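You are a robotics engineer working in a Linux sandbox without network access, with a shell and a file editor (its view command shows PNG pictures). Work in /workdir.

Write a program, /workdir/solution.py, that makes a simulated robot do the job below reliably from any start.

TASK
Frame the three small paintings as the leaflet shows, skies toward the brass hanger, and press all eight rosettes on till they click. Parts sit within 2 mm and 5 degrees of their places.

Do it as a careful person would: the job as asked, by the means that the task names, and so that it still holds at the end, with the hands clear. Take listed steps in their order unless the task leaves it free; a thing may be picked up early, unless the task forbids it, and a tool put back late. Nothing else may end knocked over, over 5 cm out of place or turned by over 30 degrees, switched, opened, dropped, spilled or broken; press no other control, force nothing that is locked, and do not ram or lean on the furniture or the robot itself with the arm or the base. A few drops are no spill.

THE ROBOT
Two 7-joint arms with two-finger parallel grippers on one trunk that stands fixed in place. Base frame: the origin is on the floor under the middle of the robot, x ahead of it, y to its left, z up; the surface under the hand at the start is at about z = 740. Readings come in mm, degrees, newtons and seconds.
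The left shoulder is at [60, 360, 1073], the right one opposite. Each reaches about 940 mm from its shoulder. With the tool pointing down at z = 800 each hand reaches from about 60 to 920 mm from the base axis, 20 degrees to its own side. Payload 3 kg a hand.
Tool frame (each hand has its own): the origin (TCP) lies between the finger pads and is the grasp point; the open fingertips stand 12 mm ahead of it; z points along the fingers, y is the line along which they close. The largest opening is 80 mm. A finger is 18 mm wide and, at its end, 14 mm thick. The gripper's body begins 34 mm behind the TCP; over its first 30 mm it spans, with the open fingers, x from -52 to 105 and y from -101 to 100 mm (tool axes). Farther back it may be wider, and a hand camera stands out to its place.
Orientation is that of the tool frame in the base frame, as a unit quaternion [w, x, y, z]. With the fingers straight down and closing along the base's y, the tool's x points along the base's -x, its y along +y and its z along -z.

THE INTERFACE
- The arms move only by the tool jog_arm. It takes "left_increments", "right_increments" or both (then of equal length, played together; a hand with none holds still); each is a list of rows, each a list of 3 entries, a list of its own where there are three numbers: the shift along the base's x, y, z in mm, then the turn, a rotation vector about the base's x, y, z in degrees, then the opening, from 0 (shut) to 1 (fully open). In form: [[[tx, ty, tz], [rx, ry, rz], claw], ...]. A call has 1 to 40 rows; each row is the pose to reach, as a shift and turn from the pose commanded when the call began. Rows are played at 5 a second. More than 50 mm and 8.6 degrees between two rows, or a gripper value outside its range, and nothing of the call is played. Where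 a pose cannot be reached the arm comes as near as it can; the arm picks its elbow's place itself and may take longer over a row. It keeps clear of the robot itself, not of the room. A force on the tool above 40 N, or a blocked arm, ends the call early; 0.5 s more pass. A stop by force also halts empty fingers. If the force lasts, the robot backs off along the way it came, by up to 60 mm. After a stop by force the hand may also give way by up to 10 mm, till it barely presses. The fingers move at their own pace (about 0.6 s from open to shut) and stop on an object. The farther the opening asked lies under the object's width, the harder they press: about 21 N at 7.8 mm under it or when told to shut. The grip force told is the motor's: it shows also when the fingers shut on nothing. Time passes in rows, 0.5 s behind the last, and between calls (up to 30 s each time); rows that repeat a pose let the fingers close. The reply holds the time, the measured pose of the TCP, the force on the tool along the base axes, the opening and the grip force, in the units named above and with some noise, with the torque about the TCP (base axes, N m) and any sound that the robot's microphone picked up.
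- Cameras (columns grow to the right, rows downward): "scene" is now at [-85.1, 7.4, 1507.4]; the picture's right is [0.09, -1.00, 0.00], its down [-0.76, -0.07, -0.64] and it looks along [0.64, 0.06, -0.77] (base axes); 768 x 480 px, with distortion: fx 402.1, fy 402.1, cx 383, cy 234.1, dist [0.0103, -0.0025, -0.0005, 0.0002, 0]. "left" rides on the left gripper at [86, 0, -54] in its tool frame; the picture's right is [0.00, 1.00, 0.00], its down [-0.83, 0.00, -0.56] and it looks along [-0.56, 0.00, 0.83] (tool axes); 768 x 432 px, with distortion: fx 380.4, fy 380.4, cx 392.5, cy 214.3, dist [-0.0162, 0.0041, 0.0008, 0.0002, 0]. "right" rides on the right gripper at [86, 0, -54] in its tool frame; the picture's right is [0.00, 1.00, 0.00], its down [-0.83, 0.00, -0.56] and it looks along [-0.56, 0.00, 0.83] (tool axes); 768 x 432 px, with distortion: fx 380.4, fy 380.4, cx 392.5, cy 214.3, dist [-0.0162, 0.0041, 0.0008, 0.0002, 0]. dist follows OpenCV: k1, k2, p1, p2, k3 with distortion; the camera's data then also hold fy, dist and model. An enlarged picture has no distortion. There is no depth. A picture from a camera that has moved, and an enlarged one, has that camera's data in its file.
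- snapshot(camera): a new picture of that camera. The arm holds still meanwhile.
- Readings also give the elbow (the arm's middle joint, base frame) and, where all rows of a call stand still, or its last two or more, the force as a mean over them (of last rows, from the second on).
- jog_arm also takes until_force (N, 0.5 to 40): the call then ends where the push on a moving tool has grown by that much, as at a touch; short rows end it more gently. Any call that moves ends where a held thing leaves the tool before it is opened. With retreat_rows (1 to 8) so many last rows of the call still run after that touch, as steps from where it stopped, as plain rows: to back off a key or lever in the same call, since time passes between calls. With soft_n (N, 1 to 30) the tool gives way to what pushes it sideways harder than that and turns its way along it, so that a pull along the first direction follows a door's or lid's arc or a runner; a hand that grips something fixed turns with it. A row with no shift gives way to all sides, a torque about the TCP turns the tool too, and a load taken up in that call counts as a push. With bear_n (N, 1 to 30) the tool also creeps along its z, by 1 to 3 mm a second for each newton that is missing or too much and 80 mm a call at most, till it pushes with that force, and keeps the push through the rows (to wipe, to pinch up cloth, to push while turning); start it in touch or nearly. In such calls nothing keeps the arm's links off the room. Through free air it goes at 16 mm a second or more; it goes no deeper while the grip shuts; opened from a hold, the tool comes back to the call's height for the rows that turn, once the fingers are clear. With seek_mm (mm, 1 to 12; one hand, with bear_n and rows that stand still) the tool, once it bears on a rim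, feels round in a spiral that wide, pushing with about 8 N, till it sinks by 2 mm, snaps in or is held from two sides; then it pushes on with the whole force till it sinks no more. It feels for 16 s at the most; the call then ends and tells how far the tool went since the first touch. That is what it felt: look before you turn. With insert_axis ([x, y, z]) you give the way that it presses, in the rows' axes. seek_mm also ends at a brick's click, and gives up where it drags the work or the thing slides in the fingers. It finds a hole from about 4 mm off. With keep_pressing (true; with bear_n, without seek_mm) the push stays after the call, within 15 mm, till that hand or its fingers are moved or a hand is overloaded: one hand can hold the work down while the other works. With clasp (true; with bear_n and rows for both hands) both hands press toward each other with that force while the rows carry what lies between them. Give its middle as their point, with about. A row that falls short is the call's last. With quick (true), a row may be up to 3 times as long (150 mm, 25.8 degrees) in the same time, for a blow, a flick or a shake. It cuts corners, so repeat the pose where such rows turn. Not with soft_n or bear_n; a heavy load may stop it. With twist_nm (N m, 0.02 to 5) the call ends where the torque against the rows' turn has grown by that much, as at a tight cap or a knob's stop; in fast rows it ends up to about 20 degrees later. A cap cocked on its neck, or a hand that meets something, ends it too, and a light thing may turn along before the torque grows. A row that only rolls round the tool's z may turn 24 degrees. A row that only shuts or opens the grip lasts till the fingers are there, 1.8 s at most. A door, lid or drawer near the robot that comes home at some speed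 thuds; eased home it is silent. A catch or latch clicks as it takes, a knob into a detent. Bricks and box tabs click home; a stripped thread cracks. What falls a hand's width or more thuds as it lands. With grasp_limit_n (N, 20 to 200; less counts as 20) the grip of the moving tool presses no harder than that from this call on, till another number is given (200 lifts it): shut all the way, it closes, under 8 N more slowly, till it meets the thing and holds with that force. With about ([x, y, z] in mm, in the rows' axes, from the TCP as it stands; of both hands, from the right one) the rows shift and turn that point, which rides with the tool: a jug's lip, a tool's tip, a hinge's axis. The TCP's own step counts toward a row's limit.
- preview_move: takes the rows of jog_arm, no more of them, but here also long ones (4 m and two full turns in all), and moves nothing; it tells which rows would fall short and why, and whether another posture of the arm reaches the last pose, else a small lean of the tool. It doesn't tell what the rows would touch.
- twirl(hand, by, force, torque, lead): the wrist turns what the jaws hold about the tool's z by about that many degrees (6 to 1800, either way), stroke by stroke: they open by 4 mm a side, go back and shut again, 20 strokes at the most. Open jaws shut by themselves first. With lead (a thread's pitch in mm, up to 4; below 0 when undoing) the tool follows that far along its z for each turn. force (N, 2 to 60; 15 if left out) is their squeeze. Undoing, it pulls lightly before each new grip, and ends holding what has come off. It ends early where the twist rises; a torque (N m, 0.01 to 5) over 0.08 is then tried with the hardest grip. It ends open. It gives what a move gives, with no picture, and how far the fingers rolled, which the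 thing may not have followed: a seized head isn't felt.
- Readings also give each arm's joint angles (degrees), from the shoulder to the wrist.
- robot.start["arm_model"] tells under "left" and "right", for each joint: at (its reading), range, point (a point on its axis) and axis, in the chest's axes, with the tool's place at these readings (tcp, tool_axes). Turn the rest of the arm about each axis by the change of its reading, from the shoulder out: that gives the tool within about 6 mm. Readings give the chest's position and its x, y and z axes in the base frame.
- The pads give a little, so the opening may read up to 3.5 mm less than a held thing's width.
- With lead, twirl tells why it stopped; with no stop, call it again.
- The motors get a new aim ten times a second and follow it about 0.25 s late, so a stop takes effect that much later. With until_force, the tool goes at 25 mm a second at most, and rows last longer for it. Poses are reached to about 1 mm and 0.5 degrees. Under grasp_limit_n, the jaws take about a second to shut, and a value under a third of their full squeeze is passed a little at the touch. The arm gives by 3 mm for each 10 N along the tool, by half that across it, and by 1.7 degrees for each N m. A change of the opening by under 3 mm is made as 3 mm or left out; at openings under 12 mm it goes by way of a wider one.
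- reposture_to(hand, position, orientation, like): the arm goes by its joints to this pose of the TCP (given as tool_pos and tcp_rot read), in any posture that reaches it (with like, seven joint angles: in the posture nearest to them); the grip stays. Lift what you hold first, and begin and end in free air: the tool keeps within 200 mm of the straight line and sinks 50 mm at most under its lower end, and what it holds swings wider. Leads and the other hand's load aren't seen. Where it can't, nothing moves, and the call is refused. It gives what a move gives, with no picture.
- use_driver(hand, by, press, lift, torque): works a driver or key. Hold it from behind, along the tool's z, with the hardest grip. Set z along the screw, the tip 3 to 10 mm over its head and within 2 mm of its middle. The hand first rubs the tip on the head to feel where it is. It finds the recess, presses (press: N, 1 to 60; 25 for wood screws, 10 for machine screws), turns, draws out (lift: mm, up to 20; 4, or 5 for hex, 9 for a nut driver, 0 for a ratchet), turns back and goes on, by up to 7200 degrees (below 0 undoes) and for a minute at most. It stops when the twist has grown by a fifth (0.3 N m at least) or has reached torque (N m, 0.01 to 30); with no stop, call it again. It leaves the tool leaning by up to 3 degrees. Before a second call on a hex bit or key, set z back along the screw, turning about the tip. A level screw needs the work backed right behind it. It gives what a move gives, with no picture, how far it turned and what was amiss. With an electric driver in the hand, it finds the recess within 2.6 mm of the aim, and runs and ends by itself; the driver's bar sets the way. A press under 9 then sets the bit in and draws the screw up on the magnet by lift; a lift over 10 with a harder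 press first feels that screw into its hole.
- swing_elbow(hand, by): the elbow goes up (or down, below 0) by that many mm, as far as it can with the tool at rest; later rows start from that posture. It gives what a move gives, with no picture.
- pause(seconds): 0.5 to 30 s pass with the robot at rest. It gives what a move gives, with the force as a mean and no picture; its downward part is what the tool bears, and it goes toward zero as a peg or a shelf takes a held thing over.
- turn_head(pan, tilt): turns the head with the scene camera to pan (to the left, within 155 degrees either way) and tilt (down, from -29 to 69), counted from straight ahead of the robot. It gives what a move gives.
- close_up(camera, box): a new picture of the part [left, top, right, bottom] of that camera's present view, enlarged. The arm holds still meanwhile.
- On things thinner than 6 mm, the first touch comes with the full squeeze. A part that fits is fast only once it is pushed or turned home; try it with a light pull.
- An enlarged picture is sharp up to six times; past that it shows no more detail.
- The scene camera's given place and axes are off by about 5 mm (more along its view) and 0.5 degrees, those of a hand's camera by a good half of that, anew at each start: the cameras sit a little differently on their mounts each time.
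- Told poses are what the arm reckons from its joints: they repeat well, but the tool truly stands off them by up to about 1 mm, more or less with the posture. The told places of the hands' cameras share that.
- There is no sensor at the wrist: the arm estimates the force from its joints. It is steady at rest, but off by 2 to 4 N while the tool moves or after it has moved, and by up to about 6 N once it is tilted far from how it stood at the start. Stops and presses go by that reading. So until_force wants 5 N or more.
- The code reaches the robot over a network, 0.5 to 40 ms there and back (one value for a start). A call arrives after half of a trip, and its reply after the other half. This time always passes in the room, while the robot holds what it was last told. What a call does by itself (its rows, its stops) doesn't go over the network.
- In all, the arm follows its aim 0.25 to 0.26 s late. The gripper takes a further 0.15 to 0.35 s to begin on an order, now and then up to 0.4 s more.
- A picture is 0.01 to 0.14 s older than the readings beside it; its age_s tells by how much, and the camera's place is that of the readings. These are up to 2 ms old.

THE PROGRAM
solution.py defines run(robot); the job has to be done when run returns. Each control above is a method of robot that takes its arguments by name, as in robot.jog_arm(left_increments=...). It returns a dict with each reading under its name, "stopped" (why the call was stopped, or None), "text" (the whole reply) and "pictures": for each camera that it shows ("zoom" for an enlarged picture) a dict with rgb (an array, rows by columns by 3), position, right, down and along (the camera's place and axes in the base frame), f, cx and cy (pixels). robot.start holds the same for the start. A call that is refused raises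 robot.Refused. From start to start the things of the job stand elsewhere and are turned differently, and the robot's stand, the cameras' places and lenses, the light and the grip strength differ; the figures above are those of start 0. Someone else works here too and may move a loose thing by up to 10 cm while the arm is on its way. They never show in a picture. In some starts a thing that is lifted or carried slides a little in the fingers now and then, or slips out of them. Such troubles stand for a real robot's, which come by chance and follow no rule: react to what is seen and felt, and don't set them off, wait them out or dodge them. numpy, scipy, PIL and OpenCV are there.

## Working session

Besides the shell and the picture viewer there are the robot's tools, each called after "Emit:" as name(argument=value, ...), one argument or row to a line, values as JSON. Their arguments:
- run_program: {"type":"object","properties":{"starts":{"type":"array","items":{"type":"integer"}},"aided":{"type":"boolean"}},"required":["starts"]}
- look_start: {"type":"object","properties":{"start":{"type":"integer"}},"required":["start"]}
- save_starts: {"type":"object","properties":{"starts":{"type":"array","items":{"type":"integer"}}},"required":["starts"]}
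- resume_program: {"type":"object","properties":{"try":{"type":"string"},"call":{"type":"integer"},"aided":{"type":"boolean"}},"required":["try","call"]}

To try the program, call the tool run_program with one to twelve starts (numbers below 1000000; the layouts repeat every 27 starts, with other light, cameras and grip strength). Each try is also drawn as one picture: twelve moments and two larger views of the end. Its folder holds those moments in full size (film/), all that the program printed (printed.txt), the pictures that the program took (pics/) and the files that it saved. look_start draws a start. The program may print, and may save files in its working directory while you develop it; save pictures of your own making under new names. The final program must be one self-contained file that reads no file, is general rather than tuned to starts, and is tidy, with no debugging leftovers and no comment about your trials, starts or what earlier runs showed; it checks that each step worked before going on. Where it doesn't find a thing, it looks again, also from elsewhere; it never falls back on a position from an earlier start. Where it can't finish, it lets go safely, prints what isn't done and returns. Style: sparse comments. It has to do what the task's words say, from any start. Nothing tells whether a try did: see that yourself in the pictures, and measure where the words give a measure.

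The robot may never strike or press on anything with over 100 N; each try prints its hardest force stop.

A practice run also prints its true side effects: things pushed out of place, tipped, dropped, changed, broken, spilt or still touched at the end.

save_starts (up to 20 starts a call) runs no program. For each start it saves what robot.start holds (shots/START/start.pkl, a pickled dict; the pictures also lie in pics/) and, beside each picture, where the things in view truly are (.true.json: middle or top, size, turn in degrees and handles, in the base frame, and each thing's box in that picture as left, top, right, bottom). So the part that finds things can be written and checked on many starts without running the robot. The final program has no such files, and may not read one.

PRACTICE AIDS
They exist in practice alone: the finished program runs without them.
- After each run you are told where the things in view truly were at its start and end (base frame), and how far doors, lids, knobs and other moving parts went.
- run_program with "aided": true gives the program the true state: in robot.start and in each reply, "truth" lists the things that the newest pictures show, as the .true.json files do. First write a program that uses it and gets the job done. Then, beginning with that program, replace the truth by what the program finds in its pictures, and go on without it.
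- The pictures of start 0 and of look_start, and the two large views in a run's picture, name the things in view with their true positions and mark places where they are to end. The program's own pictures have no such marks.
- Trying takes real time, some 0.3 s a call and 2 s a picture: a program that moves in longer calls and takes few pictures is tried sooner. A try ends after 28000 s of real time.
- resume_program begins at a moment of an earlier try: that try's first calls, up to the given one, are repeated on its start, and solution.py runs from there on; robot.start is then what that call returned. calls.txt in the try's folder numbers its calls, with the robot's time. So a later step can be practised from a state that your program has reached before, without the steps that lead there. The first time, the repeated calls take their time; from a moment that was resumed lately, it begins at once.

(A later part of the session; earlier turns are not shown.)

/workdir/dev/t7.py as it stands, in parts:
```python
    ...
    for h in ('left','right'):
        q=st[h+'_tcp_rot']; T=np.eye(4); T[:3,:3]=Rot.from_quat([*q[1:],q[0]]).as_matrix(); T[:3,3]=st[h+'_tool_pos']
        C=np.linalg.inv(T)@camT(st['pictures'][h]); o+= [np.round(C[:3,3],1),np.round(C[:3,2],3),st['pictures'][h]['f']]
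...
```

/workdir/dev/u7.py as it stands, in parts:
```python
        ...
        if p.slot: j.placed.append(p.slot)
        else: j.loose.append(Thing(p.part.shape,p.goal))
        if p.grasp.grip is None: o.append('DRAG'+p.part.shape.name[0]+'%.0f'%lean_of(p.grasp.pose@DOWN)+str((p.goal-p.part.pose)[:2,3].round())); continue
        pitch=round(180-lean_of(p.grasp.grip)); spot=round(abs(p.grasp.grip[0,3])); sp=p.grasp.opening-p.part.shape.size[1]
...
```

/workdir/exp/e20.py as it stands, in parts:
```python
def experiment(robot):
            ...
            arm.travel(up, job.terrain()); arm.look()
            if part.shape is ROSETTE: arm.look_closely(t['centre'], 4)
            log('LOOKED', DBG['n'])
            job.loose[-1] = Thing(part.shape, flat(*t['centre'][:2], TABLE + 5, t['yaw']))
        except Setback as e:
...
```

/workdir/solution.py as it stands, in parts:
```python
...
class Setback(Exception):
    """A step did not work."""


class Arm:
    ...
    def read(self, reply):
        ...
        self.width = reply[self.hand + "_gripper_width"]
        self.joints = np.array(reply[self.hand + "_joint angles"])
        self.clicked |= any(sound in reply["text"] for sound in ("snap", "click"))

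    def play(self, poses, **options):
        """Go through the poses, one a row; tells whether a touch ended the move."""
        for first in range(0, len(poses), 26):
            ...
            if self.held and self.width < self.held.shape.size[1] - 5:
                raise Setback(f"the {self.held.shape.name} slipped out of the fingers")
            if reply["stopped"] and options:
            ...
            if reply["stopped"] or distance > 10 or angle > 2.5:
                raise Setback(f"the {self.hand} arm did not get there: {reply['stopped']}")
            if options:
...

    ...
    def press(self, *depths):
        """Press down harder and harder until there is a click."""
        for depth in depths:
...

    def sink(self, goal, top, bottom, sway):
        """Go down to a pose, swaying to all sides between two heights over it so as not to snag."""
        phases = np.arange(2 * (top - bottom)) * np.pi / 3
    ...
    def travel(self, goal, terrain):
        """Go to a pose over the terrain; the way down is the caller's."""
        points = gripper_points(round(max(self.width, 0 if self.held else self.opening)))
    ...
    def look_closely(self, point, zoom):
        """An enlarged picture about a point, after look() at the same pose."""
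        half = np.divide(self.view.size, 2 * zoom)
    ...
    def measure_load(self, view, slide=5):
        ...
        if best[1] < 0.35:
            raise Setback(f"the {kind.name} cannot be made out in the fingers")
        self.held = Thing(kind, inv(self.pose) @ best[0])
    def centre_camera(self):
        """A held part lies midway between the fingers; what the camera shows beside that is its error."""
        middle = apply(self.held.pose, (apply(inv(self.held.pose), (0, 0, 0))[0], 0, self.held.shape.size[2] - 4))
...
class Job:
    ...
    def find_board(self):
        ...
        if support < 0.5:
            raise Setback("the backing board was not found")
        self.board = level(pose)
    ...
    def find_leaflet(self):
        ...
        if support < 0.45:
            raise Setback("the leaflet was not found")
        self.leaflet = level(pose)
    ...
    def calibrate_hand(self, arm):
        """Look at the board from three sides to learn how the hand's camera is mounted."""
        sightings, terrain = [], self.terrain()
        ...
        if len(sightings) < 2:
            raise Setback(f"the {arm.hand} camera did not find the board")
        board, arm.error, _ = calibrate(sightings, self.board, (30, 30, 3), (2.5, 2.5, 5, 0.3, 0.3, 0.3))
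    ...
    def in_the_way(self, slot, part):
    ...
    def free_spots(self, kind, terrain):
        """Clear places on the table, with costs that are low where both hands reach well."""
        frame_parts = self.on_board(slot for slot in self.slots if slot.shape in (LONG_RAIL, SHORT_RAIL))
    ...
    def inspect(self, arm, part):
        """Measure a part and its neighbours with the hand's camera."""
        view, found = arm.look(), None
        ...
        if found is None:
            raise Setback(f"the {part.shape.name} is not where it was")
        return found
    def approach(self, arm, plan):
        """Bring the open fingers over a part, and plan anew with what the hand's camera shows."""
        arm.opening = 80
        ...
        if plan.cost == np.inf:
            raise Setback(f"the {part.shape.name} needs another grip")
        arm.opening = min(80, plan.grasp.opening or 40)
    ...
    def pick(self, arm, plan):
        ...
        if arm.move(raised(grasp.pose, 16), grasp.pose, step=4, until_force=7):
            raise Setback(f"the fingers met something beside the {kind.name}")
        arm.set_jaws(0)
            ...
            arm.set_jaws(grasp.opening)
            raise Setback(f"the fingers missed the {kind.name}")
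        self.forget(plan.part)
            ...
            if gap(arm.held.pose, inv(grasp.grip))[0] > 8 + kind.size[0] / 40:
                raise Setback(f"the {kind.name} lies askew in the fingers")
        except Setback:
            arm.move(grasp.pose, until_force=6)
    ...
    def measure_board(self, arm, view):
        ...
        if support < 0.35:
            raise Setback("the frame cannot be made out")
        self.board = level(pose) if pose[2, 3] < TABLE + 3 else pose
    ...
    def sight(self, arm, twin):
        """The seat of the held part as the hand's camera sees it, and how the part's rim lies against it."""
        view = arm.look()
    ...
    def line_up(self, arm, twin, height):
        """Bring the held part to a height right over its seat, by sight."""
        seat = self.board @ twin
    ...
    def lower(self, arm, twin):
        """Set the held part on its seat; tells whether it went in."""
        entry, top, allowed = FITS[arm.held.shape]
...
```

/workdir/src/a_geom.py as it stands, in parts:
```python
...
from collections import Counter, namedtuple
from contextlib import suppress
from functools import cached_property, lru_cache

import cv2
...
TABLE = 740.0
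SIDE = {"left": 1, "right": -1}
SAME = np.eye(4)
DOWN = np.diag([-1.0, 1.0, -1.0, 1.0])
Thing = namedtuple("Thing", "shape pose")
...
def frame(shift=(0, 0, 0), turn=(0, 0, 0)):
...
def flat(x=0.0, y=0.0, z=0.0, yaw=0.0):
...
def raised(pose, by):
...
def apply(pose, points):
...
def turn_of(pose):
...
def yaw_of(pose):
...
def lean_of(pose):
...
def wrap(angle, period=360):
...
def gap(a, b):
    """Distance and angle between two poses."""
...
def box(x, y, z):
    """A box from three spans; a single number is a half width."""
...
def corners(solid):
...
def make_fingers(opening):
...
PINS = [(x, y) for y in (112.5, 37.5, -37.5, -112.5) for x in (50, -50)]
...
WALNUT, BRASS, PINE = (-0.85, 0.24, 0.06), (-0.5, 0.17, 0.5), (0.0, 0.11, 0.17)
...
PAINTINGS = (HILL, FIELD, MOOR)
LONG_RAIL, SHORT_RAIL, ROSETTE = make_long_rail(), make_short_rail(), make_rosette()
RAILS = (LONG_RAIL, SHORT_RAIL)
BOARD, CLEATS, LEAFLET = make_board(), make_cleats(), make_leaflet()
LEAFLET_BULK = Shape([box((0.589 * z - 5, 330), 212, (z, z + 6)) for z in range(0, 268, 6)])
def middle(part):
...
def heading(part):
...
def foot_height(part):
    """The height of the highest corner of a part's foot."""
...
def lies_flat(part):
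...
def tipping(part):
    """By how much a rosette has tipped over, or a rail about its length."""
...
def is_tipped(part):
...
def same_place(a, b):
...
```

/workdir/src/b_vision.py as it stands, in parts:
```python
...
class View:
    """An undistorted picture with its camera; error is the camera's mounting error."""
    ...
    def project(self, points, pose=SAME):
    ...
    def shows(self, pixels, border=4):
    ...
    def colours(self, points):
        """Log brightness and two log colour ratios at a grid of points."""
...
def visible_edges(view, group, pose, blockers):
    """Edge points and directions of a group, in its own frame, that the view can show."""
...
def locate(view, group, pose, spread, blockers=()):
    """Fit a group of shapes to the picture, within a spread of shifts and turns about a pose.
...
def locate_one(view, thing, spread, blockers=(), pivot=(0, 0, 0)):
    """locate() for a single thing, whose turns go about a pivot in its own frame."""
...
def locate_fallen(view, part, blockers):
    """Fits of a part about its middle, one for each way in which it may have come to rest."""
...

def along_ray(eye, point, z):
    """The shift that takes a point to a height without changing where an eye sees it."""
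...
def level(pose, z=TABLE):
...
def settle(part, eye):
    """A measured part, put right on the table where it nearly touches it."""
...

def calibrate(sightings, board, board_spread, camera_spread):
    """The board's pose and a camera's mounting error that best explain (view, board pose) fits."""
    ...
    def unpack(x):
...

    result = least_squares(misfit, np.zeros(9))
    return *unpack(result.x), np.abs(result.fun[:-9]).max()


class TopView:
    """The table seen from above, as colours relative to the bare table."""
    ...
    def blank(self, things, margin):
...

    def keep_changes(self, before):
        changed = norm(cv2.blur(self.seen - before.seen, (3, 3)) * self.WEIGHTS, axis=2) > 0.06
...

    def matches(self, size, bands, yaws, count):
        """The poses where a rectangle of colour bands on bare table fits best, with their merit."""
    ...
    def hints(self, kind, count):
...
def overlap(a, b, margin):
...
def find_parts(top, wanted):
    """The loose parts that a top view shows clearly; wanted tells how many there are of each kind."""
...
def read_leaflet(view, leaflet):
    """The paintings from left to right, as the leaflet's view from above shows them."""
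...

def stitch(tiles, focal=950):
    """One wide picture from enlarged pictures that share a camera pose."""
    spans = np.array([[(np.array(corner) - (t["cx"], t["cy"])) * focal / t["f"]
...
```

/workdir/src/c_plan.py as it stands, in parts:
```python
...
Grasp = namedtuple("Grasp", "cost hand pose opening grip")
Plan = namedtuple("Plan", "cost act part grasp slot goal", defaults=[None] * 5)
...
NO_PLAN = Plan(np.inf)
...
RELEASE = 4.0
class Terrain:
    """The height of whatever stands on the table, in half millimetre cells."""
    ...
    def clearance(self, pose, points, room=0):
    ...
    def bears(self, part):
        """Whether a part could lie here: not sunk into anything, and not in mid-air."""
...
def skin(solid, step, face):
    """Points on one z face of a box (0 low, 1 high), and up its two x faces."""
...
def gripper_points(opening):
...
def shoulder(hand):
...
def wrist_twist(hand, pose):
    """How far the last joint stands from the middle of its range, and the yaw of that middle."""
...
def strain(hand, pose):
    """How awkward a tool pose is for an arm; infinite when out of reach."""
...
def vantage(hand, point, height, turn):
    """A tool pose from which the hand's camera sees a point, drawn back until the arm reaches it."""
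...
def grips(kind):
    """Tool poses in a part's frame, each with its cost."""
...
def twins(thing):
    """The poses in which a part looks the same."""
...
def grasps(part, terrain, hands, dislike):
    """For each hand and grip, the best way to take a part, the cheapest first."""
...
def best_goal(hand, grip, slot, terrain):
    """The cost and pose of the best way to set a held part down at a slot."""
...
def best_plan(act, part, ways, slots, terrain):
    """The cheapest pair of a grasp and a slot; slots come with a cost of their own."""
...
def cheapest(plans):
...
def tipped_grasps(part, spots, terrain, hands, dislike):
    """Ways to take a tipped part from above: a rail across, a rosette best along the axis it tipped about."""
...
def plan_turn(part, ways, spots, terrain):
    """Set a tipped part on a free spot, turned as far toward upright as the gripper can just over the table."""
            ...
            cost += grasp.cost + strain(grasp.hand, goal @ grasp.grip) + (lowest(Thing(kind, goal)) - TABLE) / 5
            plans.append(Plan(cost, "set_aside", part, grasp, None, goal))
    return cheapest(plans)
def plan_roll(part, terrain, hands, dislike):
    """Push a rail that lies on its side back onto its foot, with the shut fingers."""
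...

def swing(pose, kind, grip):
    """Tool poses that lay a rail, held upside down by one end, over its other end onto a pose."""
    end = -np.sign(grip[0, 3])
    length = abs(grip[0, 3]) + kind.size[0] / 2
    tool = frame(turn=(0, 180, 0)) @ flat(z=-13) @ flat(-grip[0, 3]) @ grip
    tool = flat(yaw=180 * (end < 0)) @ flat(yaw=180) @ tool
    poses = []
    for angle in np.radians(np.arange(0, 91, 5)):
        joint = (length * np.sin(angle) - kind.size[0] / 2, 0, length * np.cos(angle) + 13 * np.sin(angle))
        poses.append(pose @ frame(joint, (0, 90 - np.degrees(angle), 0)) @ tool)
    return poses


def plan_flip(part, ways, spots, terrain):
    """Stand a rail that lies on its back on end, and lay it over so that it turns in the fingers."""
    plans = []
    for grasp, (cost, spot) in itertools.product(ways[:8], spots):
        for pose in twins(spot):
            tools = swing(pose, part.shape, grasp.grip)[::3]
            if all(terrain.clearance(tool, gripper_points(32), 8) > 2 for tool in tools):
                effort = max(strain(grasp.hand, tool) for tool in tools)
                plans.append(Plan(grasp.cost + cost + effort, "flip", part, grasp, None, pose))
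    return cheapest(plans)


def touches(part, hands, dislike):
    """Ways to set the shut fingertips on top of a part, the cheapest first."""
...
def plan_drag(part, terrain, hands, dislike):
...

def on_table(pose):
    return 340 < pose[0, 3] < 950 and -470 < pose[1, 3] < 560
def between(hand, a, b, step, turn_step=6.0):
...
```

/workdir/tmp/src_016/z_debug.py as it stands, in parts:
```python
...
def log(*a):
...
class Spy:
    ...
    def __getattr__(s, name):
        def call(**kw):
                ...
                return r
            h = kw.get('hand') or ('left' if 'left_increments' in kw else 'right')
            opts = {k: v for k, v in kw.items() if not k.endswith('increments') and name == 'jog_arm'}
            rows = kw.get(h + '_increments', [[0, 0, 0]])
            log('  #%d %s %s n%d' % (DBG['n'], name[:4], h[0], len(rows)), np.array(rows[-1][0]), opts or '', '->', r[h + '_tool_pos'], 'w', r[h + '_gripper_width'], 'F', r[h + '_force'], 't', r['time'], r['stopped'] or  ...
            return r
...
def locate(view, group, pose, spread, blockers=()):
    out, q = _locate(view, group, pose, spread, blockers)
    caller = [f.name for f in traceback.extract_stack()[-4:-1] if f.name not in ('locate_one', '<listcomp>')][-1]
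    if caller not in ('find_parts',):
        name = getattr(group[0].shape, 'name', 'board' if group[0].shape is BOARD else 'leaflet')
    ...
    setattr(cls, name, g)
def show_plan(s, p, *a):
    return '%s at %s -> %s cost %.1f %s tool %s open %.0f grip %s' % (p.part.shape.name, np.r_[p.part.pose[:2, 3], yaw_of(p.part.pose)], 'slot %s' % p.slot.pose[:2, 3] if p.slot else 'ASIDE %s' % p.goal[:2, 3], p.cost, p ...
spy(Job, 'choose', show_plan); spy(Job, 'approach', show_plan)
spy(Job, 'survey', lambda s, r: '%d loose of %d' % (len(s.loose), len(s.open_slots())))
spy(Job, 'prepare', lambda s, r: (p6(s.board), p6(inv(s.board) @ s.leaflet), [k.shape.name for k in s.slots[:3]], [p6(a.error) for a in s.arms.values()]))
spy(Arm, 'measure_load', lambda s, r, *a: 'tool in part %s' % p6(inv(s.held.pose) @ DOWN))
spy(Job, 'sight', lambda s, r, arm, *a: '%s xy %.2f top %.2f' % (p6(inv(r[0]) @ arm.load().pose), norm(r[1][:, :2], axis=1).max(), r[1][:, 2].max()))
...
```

```bash
cd /workdir && python3 - <<'E'
import re
p='src/b_vision.py'; s=open(p).read()
old=s[s.index("    def keep_changes(self, before):"):s.index("    def matches(self, size, bands")]
new='''    def changes(self, before):
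        """A copy that shows only what has come since an earlier top view."""
        changed = norm(cv2.blur(self.seen - before.seen, (3, 3)) * self.WEIGHTS, axis=2) > 0.06
        news = copy(self)
        news.colours = self.seen * changed[..., None]
        return news

'''
s=s.replace(old,new)
old=s[s.index("def calibrate(sightings"):s.index("def calibrate(sightings")+len("def calibrate(sightings")]
s=s.replace(old,'''def relocate(view, part, reach, blockers):
    """Fit a part whose way of lying is known."""
    turn = 19 if part.shape is ROSETTE else 0.4 * reach
    spread = (reach, reach, 0.3, 0.2, 0.2, turn) if lies_flat(part) else (6, 5, 5, 5, 5, turn)
    pose, support = locate_one(view, part, spread, blockers, (0, 0, part.shape.size[2] / 2))
    return Thing(part.shape, pose), support


def rim_miss(seat, part):
    """By how much the corners of a part's foot are off those of its seat."""
    if part.shape is ROSETTE:
        seat = seat @ flat(yaw=yaw_of(inv(seat) @ part.pose))
    rim = corners(box(0.38 * part.shape.size[0], part.shape.size[1] / 2, 0))
    return apply(inv(seat) @ part.pose, rim) - rim


'''+old)
s=s.replace('''def stitch(tiles''','''def hanger_turn(view, board):
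    """The turn that makes the board's x axis point to its brass hanger."""
    x, y = np.meshgrid(np.linspace(70, 82, 7), np.linspace(-7, 7, 7))
    tab = np.stack([x, y, np.full_like(x, 4)], -1)
    far, near = (view.colours(apply(board @ flat(yaw=yaw), tab))[0][..., 2].mean() for yaw in (0, 180))
    return 180 * (near > far + 0.1)


def stitch(tiles''')
open(p,'w').write(s)
p='src/a_geom.py'; s=open(p).read()
s=s.replace("from contextlib import suppress\n","from contextlib import suppress\nfrom copy import copy\n")
open(p,'w').write(s)
p='src/c_plan.py'; s=open(p).read()
old=s[s.index("def swing(pose"):s.index("def touches(part")]
new='''def swing(pose, kind, grip):
    """Tool poses that lay a rail down from standing on end; it turns in the fingers that hold its other end."""
    end = flat(kind.size[0] / 2)
    start = frame(turn=(0, -72, 0)) @ end @ flat(yaw=180 * (grip[0, 3] < 0)) @ grip
    joint = apply(start, (0, 0, 7))
    lean = np.degrees(np.arctan2(start[0, 2], -start[2, 2]))
    fall = np.degrees(np.arctan2(joint[2], joint[0]) - np.arcsin(11 / norm(joint)))
    return [pose @ inv(end) @ frame(apply(frame(turn=(0, share * fall, 0)), joint), (0, share * lean, 0))
            @ frame(-joint) @ start for share in np.linspace(0, 1, 13)]


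def plan_flip(part, ways, spots, terrain):
    """Turn a rail that lies on its back end over end."""
    plans = []
    ways = [grasp for grasp in ways if swing(SAME, part.shape, grasp.grip)[0][2, 2] < -0.3]
    for grasp, (cost, spot) in itertools.product(ways[:8], spots):
        for pose in twins(spot):
            tools = swing(pose, part.shape, grasp.grip)[::3]
            effort = max(strain(grasp.hand, tool) for tool in tools)
            if effort < np.inf and all(terrain.clearance(tool, gripper_points(32), 8) > 2 for tool in tools):
                plans.append(Plan(grasp.cost + cost + effort, "flip", part, grasp, None, pose))
    return cheapest(plans)


'''
s=s.replace(old,new)
open(p,'w').write(s)
E
cat > src/d_job.py <<'E'
# ---------------------------------------------------------------- the robot

class Setback(Exception):
    """A step did not work."""


class Arm:
    def __init__(self, robot, hand):
        self.robot, self.hand = robot, hand
        self.error = SAME
        self.held = self.rest_joints = self.view = None
        self.clicked = False
        self.read(robot.start)
        self.opening = min(80, self.width)

    def read(self, reply):
        w, x, y, z = reply[self.hand + "_tcp_rot"]
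        turn = Rotation.from_quat([x, y, z, w]).as_rotvec(degrees=True)
        self.pose = self.aim = frame(reply[self.hand + "_tool_pos"], turn)
        self.width = reply[self.hand + "_gripper_width"]
        self.joints = np.array(reply[self.hand + "_joint angles"])
        self.clicked |= any(sound in reply["text"] for sound in ("snap", "click"))

    def is_empty(self):
        return self.width < 9

    def play(self, poses, **options):
        """Go through the poses, one a row; tells whether a touch ended the move."""
        for first in range(0, len(poses), 26):
            batch = poses[first:first + 26]
            rows = [[(pose - self.aim)[:3, 3].tolist(), turn_of(pose @ inv(self.aim)).tolist(), self.opening / 80]
                    for pose in batch]
            reply = self.robot.jog_arm(**{self.hand + "_increments": rows}, **options)
            self.read(reply)
            if self.held and self.is_empty():
                raise Setback(f"the {self.held.shape.name} slipped out of the fingers")
            if reply["stopped"] and options:
                return True
            distance, angle = gap(self.pose, batch[-1])
            if reply["stopped"] or distance > 10 or angle > 2.5:
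                raise Setback(f"the {self.hand} arm did not get there: {reply['stopped']}")
            if options:
                self.aim = batch[-1]
        return False

    def move(self, *goals, step=30, **options):
        poses = [self.pose]
        for goal in goals:
            poses += between(self.hand, poses[-1], goal, step)
        return self.play(poses[1:] + poses[-1:], **options)

    def lift(self, by, **options):
        return self.move(raised(self.pose, by), **options)

    def press(self, *depths):
        """Press down harder and harder until there is a click."""
        for depth in depths:
            if not self.clicked:
                self.play([raised(self.pose, -depth * share) for share in (0.4, 0.6, 0.8, 0.9, 1, 1, 1, 0, 0)],
                          until_force=28)

    def sink(self, goal, top, bottom, sway):
        """Go down to a pose, swaying to all sides between two heights over it so as not to snag."""
        phases = np.arange(2 * (top - bottom)) * np.pi / 3
        sways = [flat(*sway * np.sin(a) * np.array([np.cos(0.3 * a), np.sin(0.3 * a)]), top - 0.5 * k) @ goal
                 for k, a in enumerate(phases)]
        return (self.move(raised(goal, top), step=3.5, until_force=9) or self.play(sways, until_force=14)
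                or self.move(raised(goal, -1), step=2.5, until_force=9))

    def set_jaws(self, opening):
        self.opening = min(80, opening)
        self.play([self.pose] * 3)

    def let_go(self):
        self.held = None
        self.set_jaws(self.width + RELEASE + 1)

    def travel(self, goal, terrain):
        """Go to a pose over the terrain; the way down is the caller's."""
        points = gripper_points(round(max(self.width, 0 if self.held else self.opening)))
        if self.held:
            points = np.vstack([points, apply(self.held.pose, skin(self.held.shape.bulk, 4, 0)),
                                apply(self.held.pose, self.held.shape.hull)])
        self.move(*route(self.hand, self.pose, goal, points, terrain))

    def rise(self):
        """Draw the empty hand up and away from the work."""
        if self.opening == 0 and not self.is_empty():
            self.let_go()
        if self.pose[2, 3] < 855:
            self.lift(860 - self.pose[2, 3])
        self.opening = 80

    def park(self, terrain):
        goal = flat(350, 650 * SIDE[self.hand], 1000) @ DOWN
        if gap(self.pose, goal)[0] > 20:
            with suppress(Setback):
                self.rise()
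                self.travel(goal, terrain)
        if self.rest_joints is None:
            self.rest_joints = self.joints
        elif np.abs(self.joints - self.rest_joints).max() > 12:
            self.read(self.robot.reposture_to(hand=self.hand, position=goal[:3, 3].tolist(),
                                              orientation=[0, 0, 1, 0], like=self.rest_joints.tolist()))

    def look(self):
        self.view = View(self.robot.snapshot(camera=self.hand)["pictures"][self.hand], self.error)
        return self.view

    def look_from(self, pose, terrain):
        self.opening = 80
        self.travel(pose, terrain)
        return self.look()

    def look_closely(self, point, zoom):
        """An enlarged picture about a point, after look() at the same pose."""
        half = np.divide(self.view.size, 2 * zoom)
        centre = np.clip(self.view.project(point), half, self.view.size - half)
        reply = self.robot.close_up(camera=self.hand, box=[*(centre - half).tolist(), *(centre + half).tolist()])
        return View(reply["pictures"]["zoom"], self.error)

    def fingers(self):
        return [Thing(make_fingers(self.width), self.pose)]

    def load(self):
        return Thing(self.held.shape, self.pose @ self.held.pose)

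    def measure_load(self, view, others=()):
        """Find how the held part sits in the fingers; a larger slide needs better evidence."""
        kind, load, blockers = self.held.shape, self.load(), [*self.fingers(), *others]
        if kind is ROSETTE:
            view = self.look_closely(middle(load), 3)
        pivot = (apply(inv(load.pose), self.pose[:3, 3])[0], 0, kind.size[2] - 4)
        fits = []
        for handicap, spread in ((0, (5, 2.5, 2, 1.5, 3, 2)), (0.12, (14, 3, 5, 3, 10, 4)), (0.15, (30, 3, 8, 3, 20, 4))):
            if all(support < 0.6 for _, support in fits):
                spread = (*spread[:5], 19) if kind is ROSETTE else spread
                pose, support = locate_one(view, load, spread, blockers, pivot)
                fits.append((pose, support - handicap))
        if is_tipped(load):
            fits += [(pose, support - 0.05) for pose, support in locate_fallen(view, load, blockers)]
        pose, support = max(fits, key=lambda fit: fit[1])
        if support < 0.33:
            raise Setback(f"the {kind.name} cannot be made out in the fingers")
        self.held = Thing(kind, inv(self.pose) @ pose)

    def centre_camera(self):
        """A held part lies midway between the fingers; what the camera shows beside that is its error."""
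        pinch = (apply(inv(self.held.pose), (0, 0, 0))[0], 0, self.held.shape.size[2] - 4)
        shift = np.clip(-0.5 * apply(self.held.pose, pinch)[1], -0.7, 0.7)
        self.error = flat(shift) @ self.error
        self.held = self.held._replace(pose=flat(y=shift) @ self.held.pose)


# ---------------------------------------------------------------- the job

# Heights over the seat: where a part meets the frame, where it may snag, and where it counts as in.
FITS = {LONG_RAIL: (25.5, 8, 2.6), SHORT_RAIL: (18, 13, 2.6), ROSETTE: (7.5, 0, 3.8),
        **dict.fromkeys(PAINTINGS, (3, 0, 1.8))}
PATIENCE = 14


class Job:
    def __init__(self, robot):
        self.robot = robot
        self.arms = {hand: Arm(robot, hand) for hand in SIDE}
        self.scene_error = SAME
        self.board = self.leaflet = None
        self.slots, self.placed, self.unclicked = [], [], []
        self.loose = []
        self.refined = []       # parts as a hand's camera measured them
        self.examined = []      # parts that only a hand's camera made out
        self.suspect = None     # where a part was last had
        self.before = None      # the last top view in which no part was missing
        self.tried = []

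    # -- what stands where

    def on_board(self, things):
        return [Thing(shape, self.board @ pose) for shape, pose in things]

    def fixtures(self):
        things = [Thing(LEAFLET_BULK, self.leaflet)] if self.leaflet is not None else []
        if self.board is not None:
            things += self.on_board([Thing(BOARD, SAME), Thing(CLEATS, SAME), *self.placed])
        return things

    def terrain(self, without=None):
        return Terrain(self.fixtures() + [part for part in self.loose if part is not without])

    def open_slots(self):
        return [slot for slot in self.slots if not any(slot is done for done in self.placed)]

    def missing(self):
        return Counter(slot.shape for slot in self.open_slots()) - Counter(part.shape for part in self.loose)

    def forget(self, part):
        for parts in (self.loose, self.refined, self.examined):
            parts[:] = [other for other in parts if not same_place(other, part)]

    # -- looking

    def park(self, but=None):
        for arm in self.arms.values():
            if arm is not but:
                arm.park(self.terrain())

    def scene_picture(self, points):
        wide = View(self.robot.start["pictures"]["scene"], self.scene_error)
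        pixels = np.clip(wide.project(points), 0, np.subtract(wide.size, 1))
        reply = self.robot.close_up(camera="scene", box=[*pixels.min(0).tolist(), *pixels.max(0).tolist()])
        return reply["pictures"]["zoom"]

    def table_view(self):
        self.park()
        return View(stitch([self.scene_picture(corners(box((255, 1035), span, (TABLE, TABLE + 18))))
                            for span in ((70, 770), (-640, 110))]), self.scene_error)

    def overviews(self):
        """The table as the hands' cameras see it from high up."""
        for arm, (x, y, turn) in itertools.product(self.arms.values(), ((680, 200, 45), (720, 100, -30))):
            self.park(but=arm)
            yield arm.look_from(vantage(arm.hand, (x, y * SIDE[arm.hand], TABLE), 330, turn), self.terrain())

    def survey(self):
        """Find all loose parts; those that a hand's camera measured keep their finer poses."""
        top = TopView(self.table_view())
        top.blank(self.fixtures() + self.examined, 2)
        self.loose = list(self.examined)
        self.loose += [next((known for known in self.refined if same_place(known, part)), part)
                       for part in find_parts(top, self.missing())
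                       if not (self.suspect and same_place(part, self.suspect))]
        for kind in list(self.missing().elements()):
            any(self.examine(*guess) for guess in self.guesses(kind, top))
        self.suspect = None
        if not self.missing():
            self.before = top
        self.park()

    def guesses(self, kind, top):
        """Where a missing part may lie, the likeliest first, each with the eye that saw it there."""
        if self.before:
            news = top.changes(self.before)
            news.blank(self.loose + self.on_board(slot for slot in self.placed if slot.shape is kind), 0)
            yield from ((Thing(kind, pose), top.view.eye) for pose, _ in news.hints(kind, 2))
        if self.suspect and self.suspect.shape is kind:
            yield self.suspect, middle(self.suspect) + (0, 0, 1000)
        for top in itertools.chain([top], map(TopView, self.overviews())):
            top.blank(self.fixtures() + self.loose, 2)
            yield from ((Thing(kind, pose), top.view.eye) for pose, _ in top.hints(kind, 3))

    def examine(self, guess, eye):
        """Look from nearby for a part, however it lies; tells whether it is there."""
        kind, terrain = guess.shape, self.terrain()
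        starts = [Thing(kind, along_ray(eye, middle(guess), TABLE + kind.size[2] / 2 + z) @ guess.pose)
                  for z in (2, 17, 32)]
        arm = self.arms["left" if middle(guess)[1] > 0 else "right"]
        self.park(but=arm)
        for turn in (45, -30):
            view = arm.look_from(vantage(arm.hand, middle(starts[1]), 90, turn), terrain)
            blockers = arm.fingers() + self.loose + self.on_board(self.placed)
            part, support = likeliest(view, starts, blockers, terrain)
            if support > 0.45:
                view = arm.look_closely(middle(part), 3) if kind is ROSETTE else view
                part, support = likeliest(view, [part], blockers, terrain)
            if support > 0.62:
                self.examined.append(settle(part, view.eye))
                self.loose.append(self.examined[-1])
                return True
        return False

    # -- getting ready

    def find_board(self):
        for view in itertools.chain([self.table_view()], self.overviews()):
            fits = [locate_one(view, Thing(BOARD, pose), (14, 14, 15, 0.5, 0.5, 6))
                    for pose, _ in TopView(view).matches((130, 255), [PINE], range(-90, 90, 6), 4)]
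            pose, support = max(fits, key=lambda fit: fit[1], default=(None, 0))
            if support > 0.5:
                self.board = level(pose)
                return
        raise Setback("the backing board was not found")

    def find_leaflet(self):
        """Note where the leaflet stands, and read the order of the paintings from it."""
        self.park()
        behind = flat(*self.board[:3, 3], wrap(yaw_of(self.board), 180))
        picture = self.scene_picture(apply(behind, corners(box((120, 420), 310, (0, 270)))))
        for view in itertools.chain([View(picture, self.scene_error)], self.overviews()):
            fits = [locate_one(view, Thing(LEAFLET, behind @ flat(x, y)), (35, 45, 3, 0.5, 1, 9))
                    for x in (160, 215) for y in (-70, 0, 70)]
            pose, support = max(fits, key=lambda fit: fit[1])
            if support > 0.45:
                self.leaflet = level(pose)
                return read_leaflet(view, pose)
        raise Setback("the leaflet was not found")

    def calibrate_hand(self, arm):
        """Look at the board from three sides to learn how the hand's camera is mounted."""
        self.park(but=arm)
        sightings, terrain = [], self.terrain()
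        for turn in (75, 0, -75):
            view = arm.look_from(vantage(arm.hand, self.board[:3, 3], 160, turn), terrain)
            seen, support = locate_one(view, Thing(BOARD, self.board), (25, 25, 14, 0.6, 0.6, 2), arm.fingers())
            if support > 0.6:
                sightings.append((view, seen))
        if len(sightings) < 2:
            raise Setback(f"the {arm.hand} camera did not find the board")
        board, arm.error = calibrate(sightings, self.board, (30, 30, 3), (2.5, 2.5, 5, 0.3, 0.3, 0.3))
        return board

    def calibrate_head(self):
        view = self.table_view()
        seen, support = locate_one(view, Thing(BOARD, self.board), (25, 25, 15, 0.5, 0.5, 2))
        if support < 0.5:
            raise Setback("the head camera did not find the board")
        _, self.scene_error = calibrate([(view, seen)], self.board, (0.01,) * 3, (4, 4, 9, 0.5, 0.5, 0.5))
        self.board = self.board @ flat(yaw=hanger_turn(view, seen))

    def prepare(self):
        self.find_board()
        self.find_leaflet()
        self.board = level(np.mean([self.calibrate_hand(arm) for arm in self.arms.values()], axis=0))
        self.calibrate_head()
        self.slots = [Thing(kind, flat(0, y, 6)) for kind, y in zip(self.find_leaflet(), (75, 0, -75))]
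        self.slots += [Thing(LONG_RAIL, flat(x, 0, 9, 90)) for x in (50, -50)]
        self.slots += [Thing(SHORT_RAIL, flat(0, y, 9)) for _, y in PINS[::2]]
        self.slots += [Thing(ROSETTE, flat(x, y, 27)) for x, y in PINS]

    # -- choosing the next move

    def dislike(self, hand, pose):
        """Extra cost of a grasp that was tried before or that needs a long turn of the wrist."""
        turn = abs(sum(wrist_twist(hand, pose)) - sum(wrist_twist(hand, self.arms[hand].pose)))
        return turn / 400 + 1.5 * sum(np.all(np.less(gap(pose, other), 9)) for other in self.tried)

    def free_spots(self, kind, terrain):
        """Clear places on the table, with costs that are low where both hands reach well."""
        rails = self.on_board(slot for slot in self.slots if slot.shape in RAILS)
        sole = skin(kind.bulk, 10, 0)
        spots, clear = [], []
        for x, y, yaw in itertools.product(range(355, 790, 25), range(-425, 520, 25), range(0, kind.period, 45)):
            far = sum(max(0, norm((x, y) - shoulder(hand)[:2]) - 720) for hand in SIDE)
            spots.append((far / 25 + norm((x, y) - self.board[:2, 3]) / 300, Thing(kind, flat(x, y, TABLE, yaw))))
        for cost, spot in sorted(spots, key=lambda entry: entry[0]):
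            if len(clear) < 60 and terrain.clearance(spot.pose, sole, 21) > -1:
                if not any(overlap(spot, rail, 30) for rail in rails):
                    clear.append((cost + 2 * (terrain.clearance(spot.pose, sole, 32) < -1), spot))
        return sorted(clear, key=lambda entry: entry[0])

    def plan_aside(self, part, hands=SIDE):
        """Bring a part to lie upright where there is room."""
        kind, terrain = part.shape, self.terrain(part)
        spots, means = self.free_spots(kind, terrain), (terrain, hands, self.dislike)
        plan = NO_PLAN
        if not is_tipped(part):
            plan = best_plan("set_aside", part, grasps(part, *means), spots, terrain)._replace(slot=None)
        elif kind in RAILS and tipping(part) > 135:
            plan = plan_flip(part, tipped_grasps(part, kind.spots[-2:], *means), spots, terrain)
        elif kind in RAILS:
            plan = plan_roll(part, *means)
        if plan is NO_PLAN or plan.cost == np.inf:
            if not lies_flat(part):
                plan = plan_turn(part, tipped_grasps(part, kind.spots, *means), spots, terrain)
        return plan if plan.cost < (14 if lies_flat(part) else 40) else cheapest([plan, plan_drag(part, *means)])

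    def plan_fit(self, part, slots, hands=SIDE):
        terrain = self.terrain(part)
        options = [(cost, slot, seat) for cost, slot in slots for seat in self.on_board([slot])
                   if slot.shape is part.shape
                   and not any(in_the_way(seat, other) for other in self.loose if other is not part)]
        plan = best_plan("fit", part, grasps(part, terrain, hands, self.dislike),
                         [(cost, seat) for cost, _, seat in options], terrain)
        return plan._replace(slot=next((slot for _, slot, seat in options if seat is plan.slot), None))

    def choose(self):
        """The next move: right a fallen part, clear the frame's way, fit a part or make it easier to take."""
        plan = cheapest(self.plan_aside(part) for part in self.loose if not lies_flat(part))
        if plan.cost < np.inf:
            return plan
        kind = self.open_slots()[0].shape
        kinds = PAINTINGS if kind in PAINTINGS else (kind,)
        slots = [slot for slot in self.open_slots() if slot.shape in kinds]
        seats = self.on_board(slots)
        parts = [part for part in self.loose if part.shape in kinds and lies_flat(part)]
        if not parts:
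            raise Setback(f"there is no {kind.name} within reach")
        obstacles = [part for part in self.loose
                     if part.shape not in kinds and any(in_the_way(seat, part) for seat in seats)]
        if not obstacles:
            bare = Terrain(self.fixtures())
            least = [min(cost + best_goal(hand, grip, seat, bare)[0] for hand in SIDE for cost, grip in grips(kind))
                     for seat in seats]
            supply = np.mean([part.pose[1, 3] for part in parts])
            costs = [-abs(seat.pose[1, 3] - supply) / 400 - easiest for seat, easiest in zip(seats, least)]
            plan = cheapest(self.plan_fit(part, list(zip(costs, slots))) for part in parts)
            if plan.cost < 5:
                return plan
        plan = cheapest(map(self.plan_aside, obstacles or parts))
        if plan.cost == np.inf:
            raise Setback(f"the {(obstacles or parts)[0].shape.name} cannot be gripped")
        return plan

    # -- handling

    def inspect(self, arm, view, part):
        """Measure a part and its neighbours with the hand's camera."""
        found = None
        for other in [other for other in self.loose if overlap(part, other, 45)]:
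            rest = [thing for thing in self.loose if thing is not other]
            seen, support = relocate(view, other, 13, arm.fingers() + rest + self.on_board(self.placed))
            seen = settle(seen, view.eye)
            sure = other is not part or any(same_place(other, known) for known in self.examined)
            if support > (0.5 if sure else 0.58 if other.shape is ROSETTE else 0.72):
                if lies_flat(seen) or not lies_flat(other):
                    self.loose = [*rest, seen]
                    self.refined.insert(0, seen)
                    found = seen if other is part else found
        if found is None:
            raise Setback(f"the {part.shape.name} does not lie as it seemed to")
        return found

    def approach(self, arm, plan):
        """Bring the open fingers over a part, and plan anew with what the hand's camera shows."""
        view = arm.look_from(plan.grasp.pose @ flat(z=-70), self.terrain())
        part, hands = self.inspect(arm, view, plan.part), [arm.hand]
        plan = self.plan_fit(part, [(0, plan.slot)], hands) if plan.slot else self.plan_aside(part, hands)
        if plan.cost == np.inf:
            raise Setback(f"the {part.shape.name} needs another grip")
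        arm.opening = min(80, plan.grasp.opening or 40)
        arm.travel(raised(plan.grasp.pose, 20), self.terrain())
        arm.move(raised(plan.grasp.pose, 20), until_force=8)
        view = arm.look()
        seen, support = relocate(view, part, 8, arm.fingers() + self.on_board(self.placed))
        shift = apply(along_ray(view.eye, middle(seen), middle(part)[2]), middle(seen)) - middle(part)
        if support < 0.45 or norm(shift) > 5:
            raise Setback(f"the {part.shape.name} is not where it was")
        return plan._replace(grasp=plan.grasp._replace(pose=frame(shift) @ plan.grasp.pose))

    def pick(self, arm, plan):
        part, kind, grasp = plan.part, plan.part.shape, plan.grasp
        arm.move(raised(grasp.pose, 16), grasp.pose, step=4, until_force=7)
        if gap(arm.pose, grasp.pose)[0] > 3:
            raise Setback(f"the fingers met something beside the {kind.name}")
        arm.set_jaws(0)
        if arm.is_empty() or lies_flat(part) and not -3.5 < arm.width - kind.size[1] < 1.5:
            arm.set_jaws(grasp.opening)
            raise Setback(f"the fingers missed the {kind.name}")
        arm.held = Thing(kind, inv(grasp.grip))
        arm.lift(12, step=6)
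        try:
            arm.measure_load(arm.look(), self.on_board(self.placed))
            if lies_flat(part) and gap(arm.held.pose, inv(grasp.grip))[0] > 8 + kind.size[0] / 40:
                raise Setback(f"the {kind.name} lies askew in the fingers")
        except Setback:
            arm.move(grasp.pose, until_force=6)
            arm.let_go()
            raise
        if lies_flat(part):
            arm.centre_camera()

    def drag(self, arm, plan):
        arm.set_jaws(0)
        arm.move(raised(plan.grasp.pose, 7), until_force=7)
        arm.move(raised(plan.grasp.pose, -5), step=2, until_force=6)
        pressing = raised(arm.pose, -2.5)
        arm.move(pressing, plan.goal @ pressing, step=5, until_force=18)
        arm.lift(20)

    def roll(self, arm, plan):
        arm.set_jaws(0)
        if not arm.move(plan.grasp.pose, step=4, until_force=7):
            arm.move(plan.goal @ plan.grasp.pose, step=3, until_force=12)
        arm.lift(25)

    def flip(self, arm, plan):
        poses = swing(plan.goal, arm.held.shape, inv(arm.held.pose))
        arm.travel(raised(poses[0], 10), self.terrain())
        self.suspect, arm.held = Thing(arm.held.shape, plan.goal), None
        arm.move(*poses, step=8, until_force=25)
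        arm.let_go()

    def set_aside(self, arm, plan=None):
        """Put the held part on a free spot, as nearly upright as the grip allows."""
        load, terrain = arm.load(), self.terrain()
        ways = [Grasp(0, arm.hand, arm.pose, None, inv(arm.held.pose))]
        spots = self.free_spots(load.shape, terrain)
        plan = NO_PLAN if is_tipped(load) else best_plan("set_aside", load, ways, spots, terrain)
        if plan.cost == np.inf:
            plan = plan_turn(load, ways, spots, terrain)
        if plan.cost == np.inf:
            raise Setback(f"there is no room for the {load.shape.name}")
        tool = plan.goal @ inv(arm.held.pose)
        arm.travel(raised(tool, 12), terrain)
        arm.move(raised(tool, -1), until_force=6)
        self.loose.append(arm.load())
        self.suspect = arm.load() if is_tipped(load) else None
        arm.let_go()

    def measure_board(self, arm, view):
        blockers = arm.fingers() + ([arm.load()] if arm.held else [])
        group = [Thing(BOARD, SAME), *self.placed]
        pose, support = locate(view, group, self.board, (4, 4, 1.2, 0.3, 0.3, 1), blockers)
        if support < 0.5:
            wider = locate(view, group, self.board, (10, 10, 6, 2, 2, 3), blockers)
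            pose, support = wider if wider[1] > support + 0.1 else (pose, support)
        if support < 0.35:
            raise Setback("the frame cannot be made out")
        self.board = level(pose) if pose[2, 3] < TABLE + 3 else pose
        return pose

    def sight(self, arm, twin):
        """The seat of the held part as the hand's camera sees it, and how the part's rim lies against it."""
        view = arm.look()
        arm.measure_load(view, self.on_board([Thing(BOARD, SAME), *self.placed]))
        seat, load = self.measure_board(arm, view) @ twin, arm.load()
        if load.shape is ROSETTE:
            seat = seat @ flat(yaw=yaw_of(inv(seat) @ load.pose))
        return seat, rim_miss(seat, load)

    def line_up(self, arm, twin, height):
        """Bring the held part to a height right over its seat, by sight."""
        seat = self.board @ twin
        arm.travel(raised(seat, height) @ inv(arm.held.pose), self.terrain())
        for _ in range(4):
            if arm.move(raised(seat, height) @ inv(arm.held.pose), until_force=8):
                arm.lift(10)
            seat, miss = self.sight(arm, twin)
            if norm(miss[:, :2], axis=1).max() < 1 and np.ptp(miss[:, 2]) < 2:
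                break
        return seat

    def lower(self, arm, twin):
        """Set the held part on its seat; tells whether it went in."""
        entry, top, allowed = FITS[arm.held.shape]
        seat = self.line_up(arm, twin, entry + 6)
        arm.move(raised(seat, entry + 3) @ inv(arm.held.pose), until_force=8)
        for sway in (1.5, 2.5):
            arm.sink(seat @ inv(arm.held.pose), top, allowed - 1, sway)
            if arm.held.shape is ROSETTE and arm.clicked:
                return True
            seen, miss = self.sight(arm, twin)
            if miss[:, 2].max() < allowed:
                return True
            top = miss[:, 2].max() + 1.5
            seat = seen @ level(inv(seen) @ arm.load().pose, 0)
            arm.move(raised(seat, top) @ inv(arm.held.pose), step=3)
        arm.lift(entry + 6 - top, step=6)
        return False

    def fit(self, arm, plan):
        slot, twin = plan.slot, inv(self.board) @ plan.goal
        arm.clicked = False
        if not any(self.lower(arm, twin) for _ in range(3)):
            raise Setback(f"the {slot.shape.name} does not go in")
        self.placed.append(slot)
        if slot.shape is ROSETTE:
            self.snap_on(arm, slot)
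        else:
            arm.let_go()
        arm.lift(60)
        if slot.shape is not ROSETTE or not arm.clicked:
            self.check(arm, slot, twin)

    def snap_on(self, arm, slot):
        """Press a rosette home: first as it is held, then with the shut fingertips."""
        crown = apply(arm.load().pose, (0, 0, ROSETTE.size[2]))
        tool = frame(crown - apply(arm.pose, (0, 0, 12))) @ arm.pose
        arm.held = None
        self.unclicked.append(slot)
        arm.press(15)
        arm.let_go()
        if not arm.clicked:
            arm.lift(20)
            arm.set_jaws(0)
            arm.move(raised(tool, 6), raised(tool, -3), step=3, until_force=8)
            arm.press(13, 17, 21)
        if arm.clicked:
            self.unclicked.pop()

    def check(self, arm, slot, twin):
        """See that a part sits on its seat with the hand off; else it counts as loose again."""
        arm.set_jaws(80)
        view, kind = arm.look(), slot.shape
        seat = self.measure_board(arm, view) @ twin
        blockers = arm.fingers() + self.on_board(self.placed[:-1])
        pose, support = locate_one(view, Thing(kind, seat), (3, 3, 4, 2, 2, 19 if kind is ROSETTE else 2), blockers)
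        miss = rim_miss(seat, Thing(kind, pose))
        if support < 0.55 or norm(miss[:, :2], axis=1).max() > 2 or miss[:, 2].max() > 2.2:
            self.placed.pop()
            self.unclicked = [other for other in self.unclicked if other is not slot]
            self.suspect = Thing(kind, seat)
            raise Setback(f"the {kind.name} does not sit right")

    # -- the whole

    def empty_hands(self):
        for arm in self.arms.values():
            if arm.held and arm.is_empty():
                self.suspect, arm.held = arm.load(), None
            elif arm.held:
                self.set_aside(arm)

    def step(self):
        self.empty_hands()
        self.survey()
        plan = self.choose()
        arm = self.arms[plan.grasp.hand]
        try:
            plan = self.approach(arm, plan)
            if plan.act in ("drag", "roll"):
                self.tried.append(plan.grasp.pose)
            else:
                self.pick(arm, plan)
        except Setback:
            self.tried.append(plan.grasp.pose)
            self.suspect = plan.part
            raise
        finally:
            self.forget(plan.part)
        getattr(self, plan.act)(arm, plan)

    def withdraw(self):
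        troubles = Setback, self.robot.Refused
        with suppress(*troubles):
            self.empty_hands()
        for arm in self.arms.values():
            with suppress(*troubles):
                if arm.held:
                    arm.move(raised(arm.pose, TABLE + 13 - arm.pose[2, 3]), until_force=6)
                    arm.let_go()
            with suppress(*troubles):
                arm.park(self.terrain())

    def work(self):
        idle = 0
        while idle < PATIENCE and (self.open_slots() or not self.slots):
            done = len(self.placed)
            try:
                self.step() if self.slots else self.prepare()
            except (Setback, self.robot.Refused) as trouble:
                self.note(trouble)
            idle = 0 if len(self.placed) > done else idle + 1
        self.withdraw()

    def note(self, trouble):
        print("Setback:", trouble)

    def report(self):
        undone = [f"{count} x {kind.name} not fitted"
                  for kind, count in Counter(slot.shape for slot in self.open_slots()).items()]
        undone += [f"{len(self.unclicked)} x rosette not clicked"] * bool(self.unclicked)
        undone += ["the frame and its leaflet were not made out"] * (not self.slots)
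        print("Not done: " + ", ".join(undone) if undone else "The frame is assembled.")


def run(robot):
    job = Job(robot)
    job.work()
    job.report()
E
python3 - <<'E'
p='/workdir/src/c_plan.py'; s=open(p).read()
s=s.replace('''def on_table(pose):''','''def in_the_way(seat, part):
    margin = 16 if part.shape is ROSETTE else 6
    return (seat.shape in RAILS or not lies_flat(part)) and overlap(seat, part, margin)


def on_table(pose):''')
open(p,'w').write(s)
p='/workdir/src/b_vision.py'; s=open(p).read()
s=s.replace('''def along_ray(eye''','''def likeliest(view, starts, blockers, terrain):
    """The best of the fits about some guesses that could really lie there, and its support."""
    fits = [(Thing(start.shape, pose), support)
            for start in starts for pose, support in locate_fallen(view, start, blockers)]
    fits.sort(key=lambda fit: -fit[1])
    return next((fit for fit in fits if terrain.bears(fit[0])), (None, 0))


def along_ray(eye''')
s=s.replace('''    result = least_squares(misfit, np.zeros(9))
    return *unpack(result.x), np.abs(result.fun[:-9]).max()
''','''    return unpack(least_squares(misfit, np.zeros(9)).x)
''')
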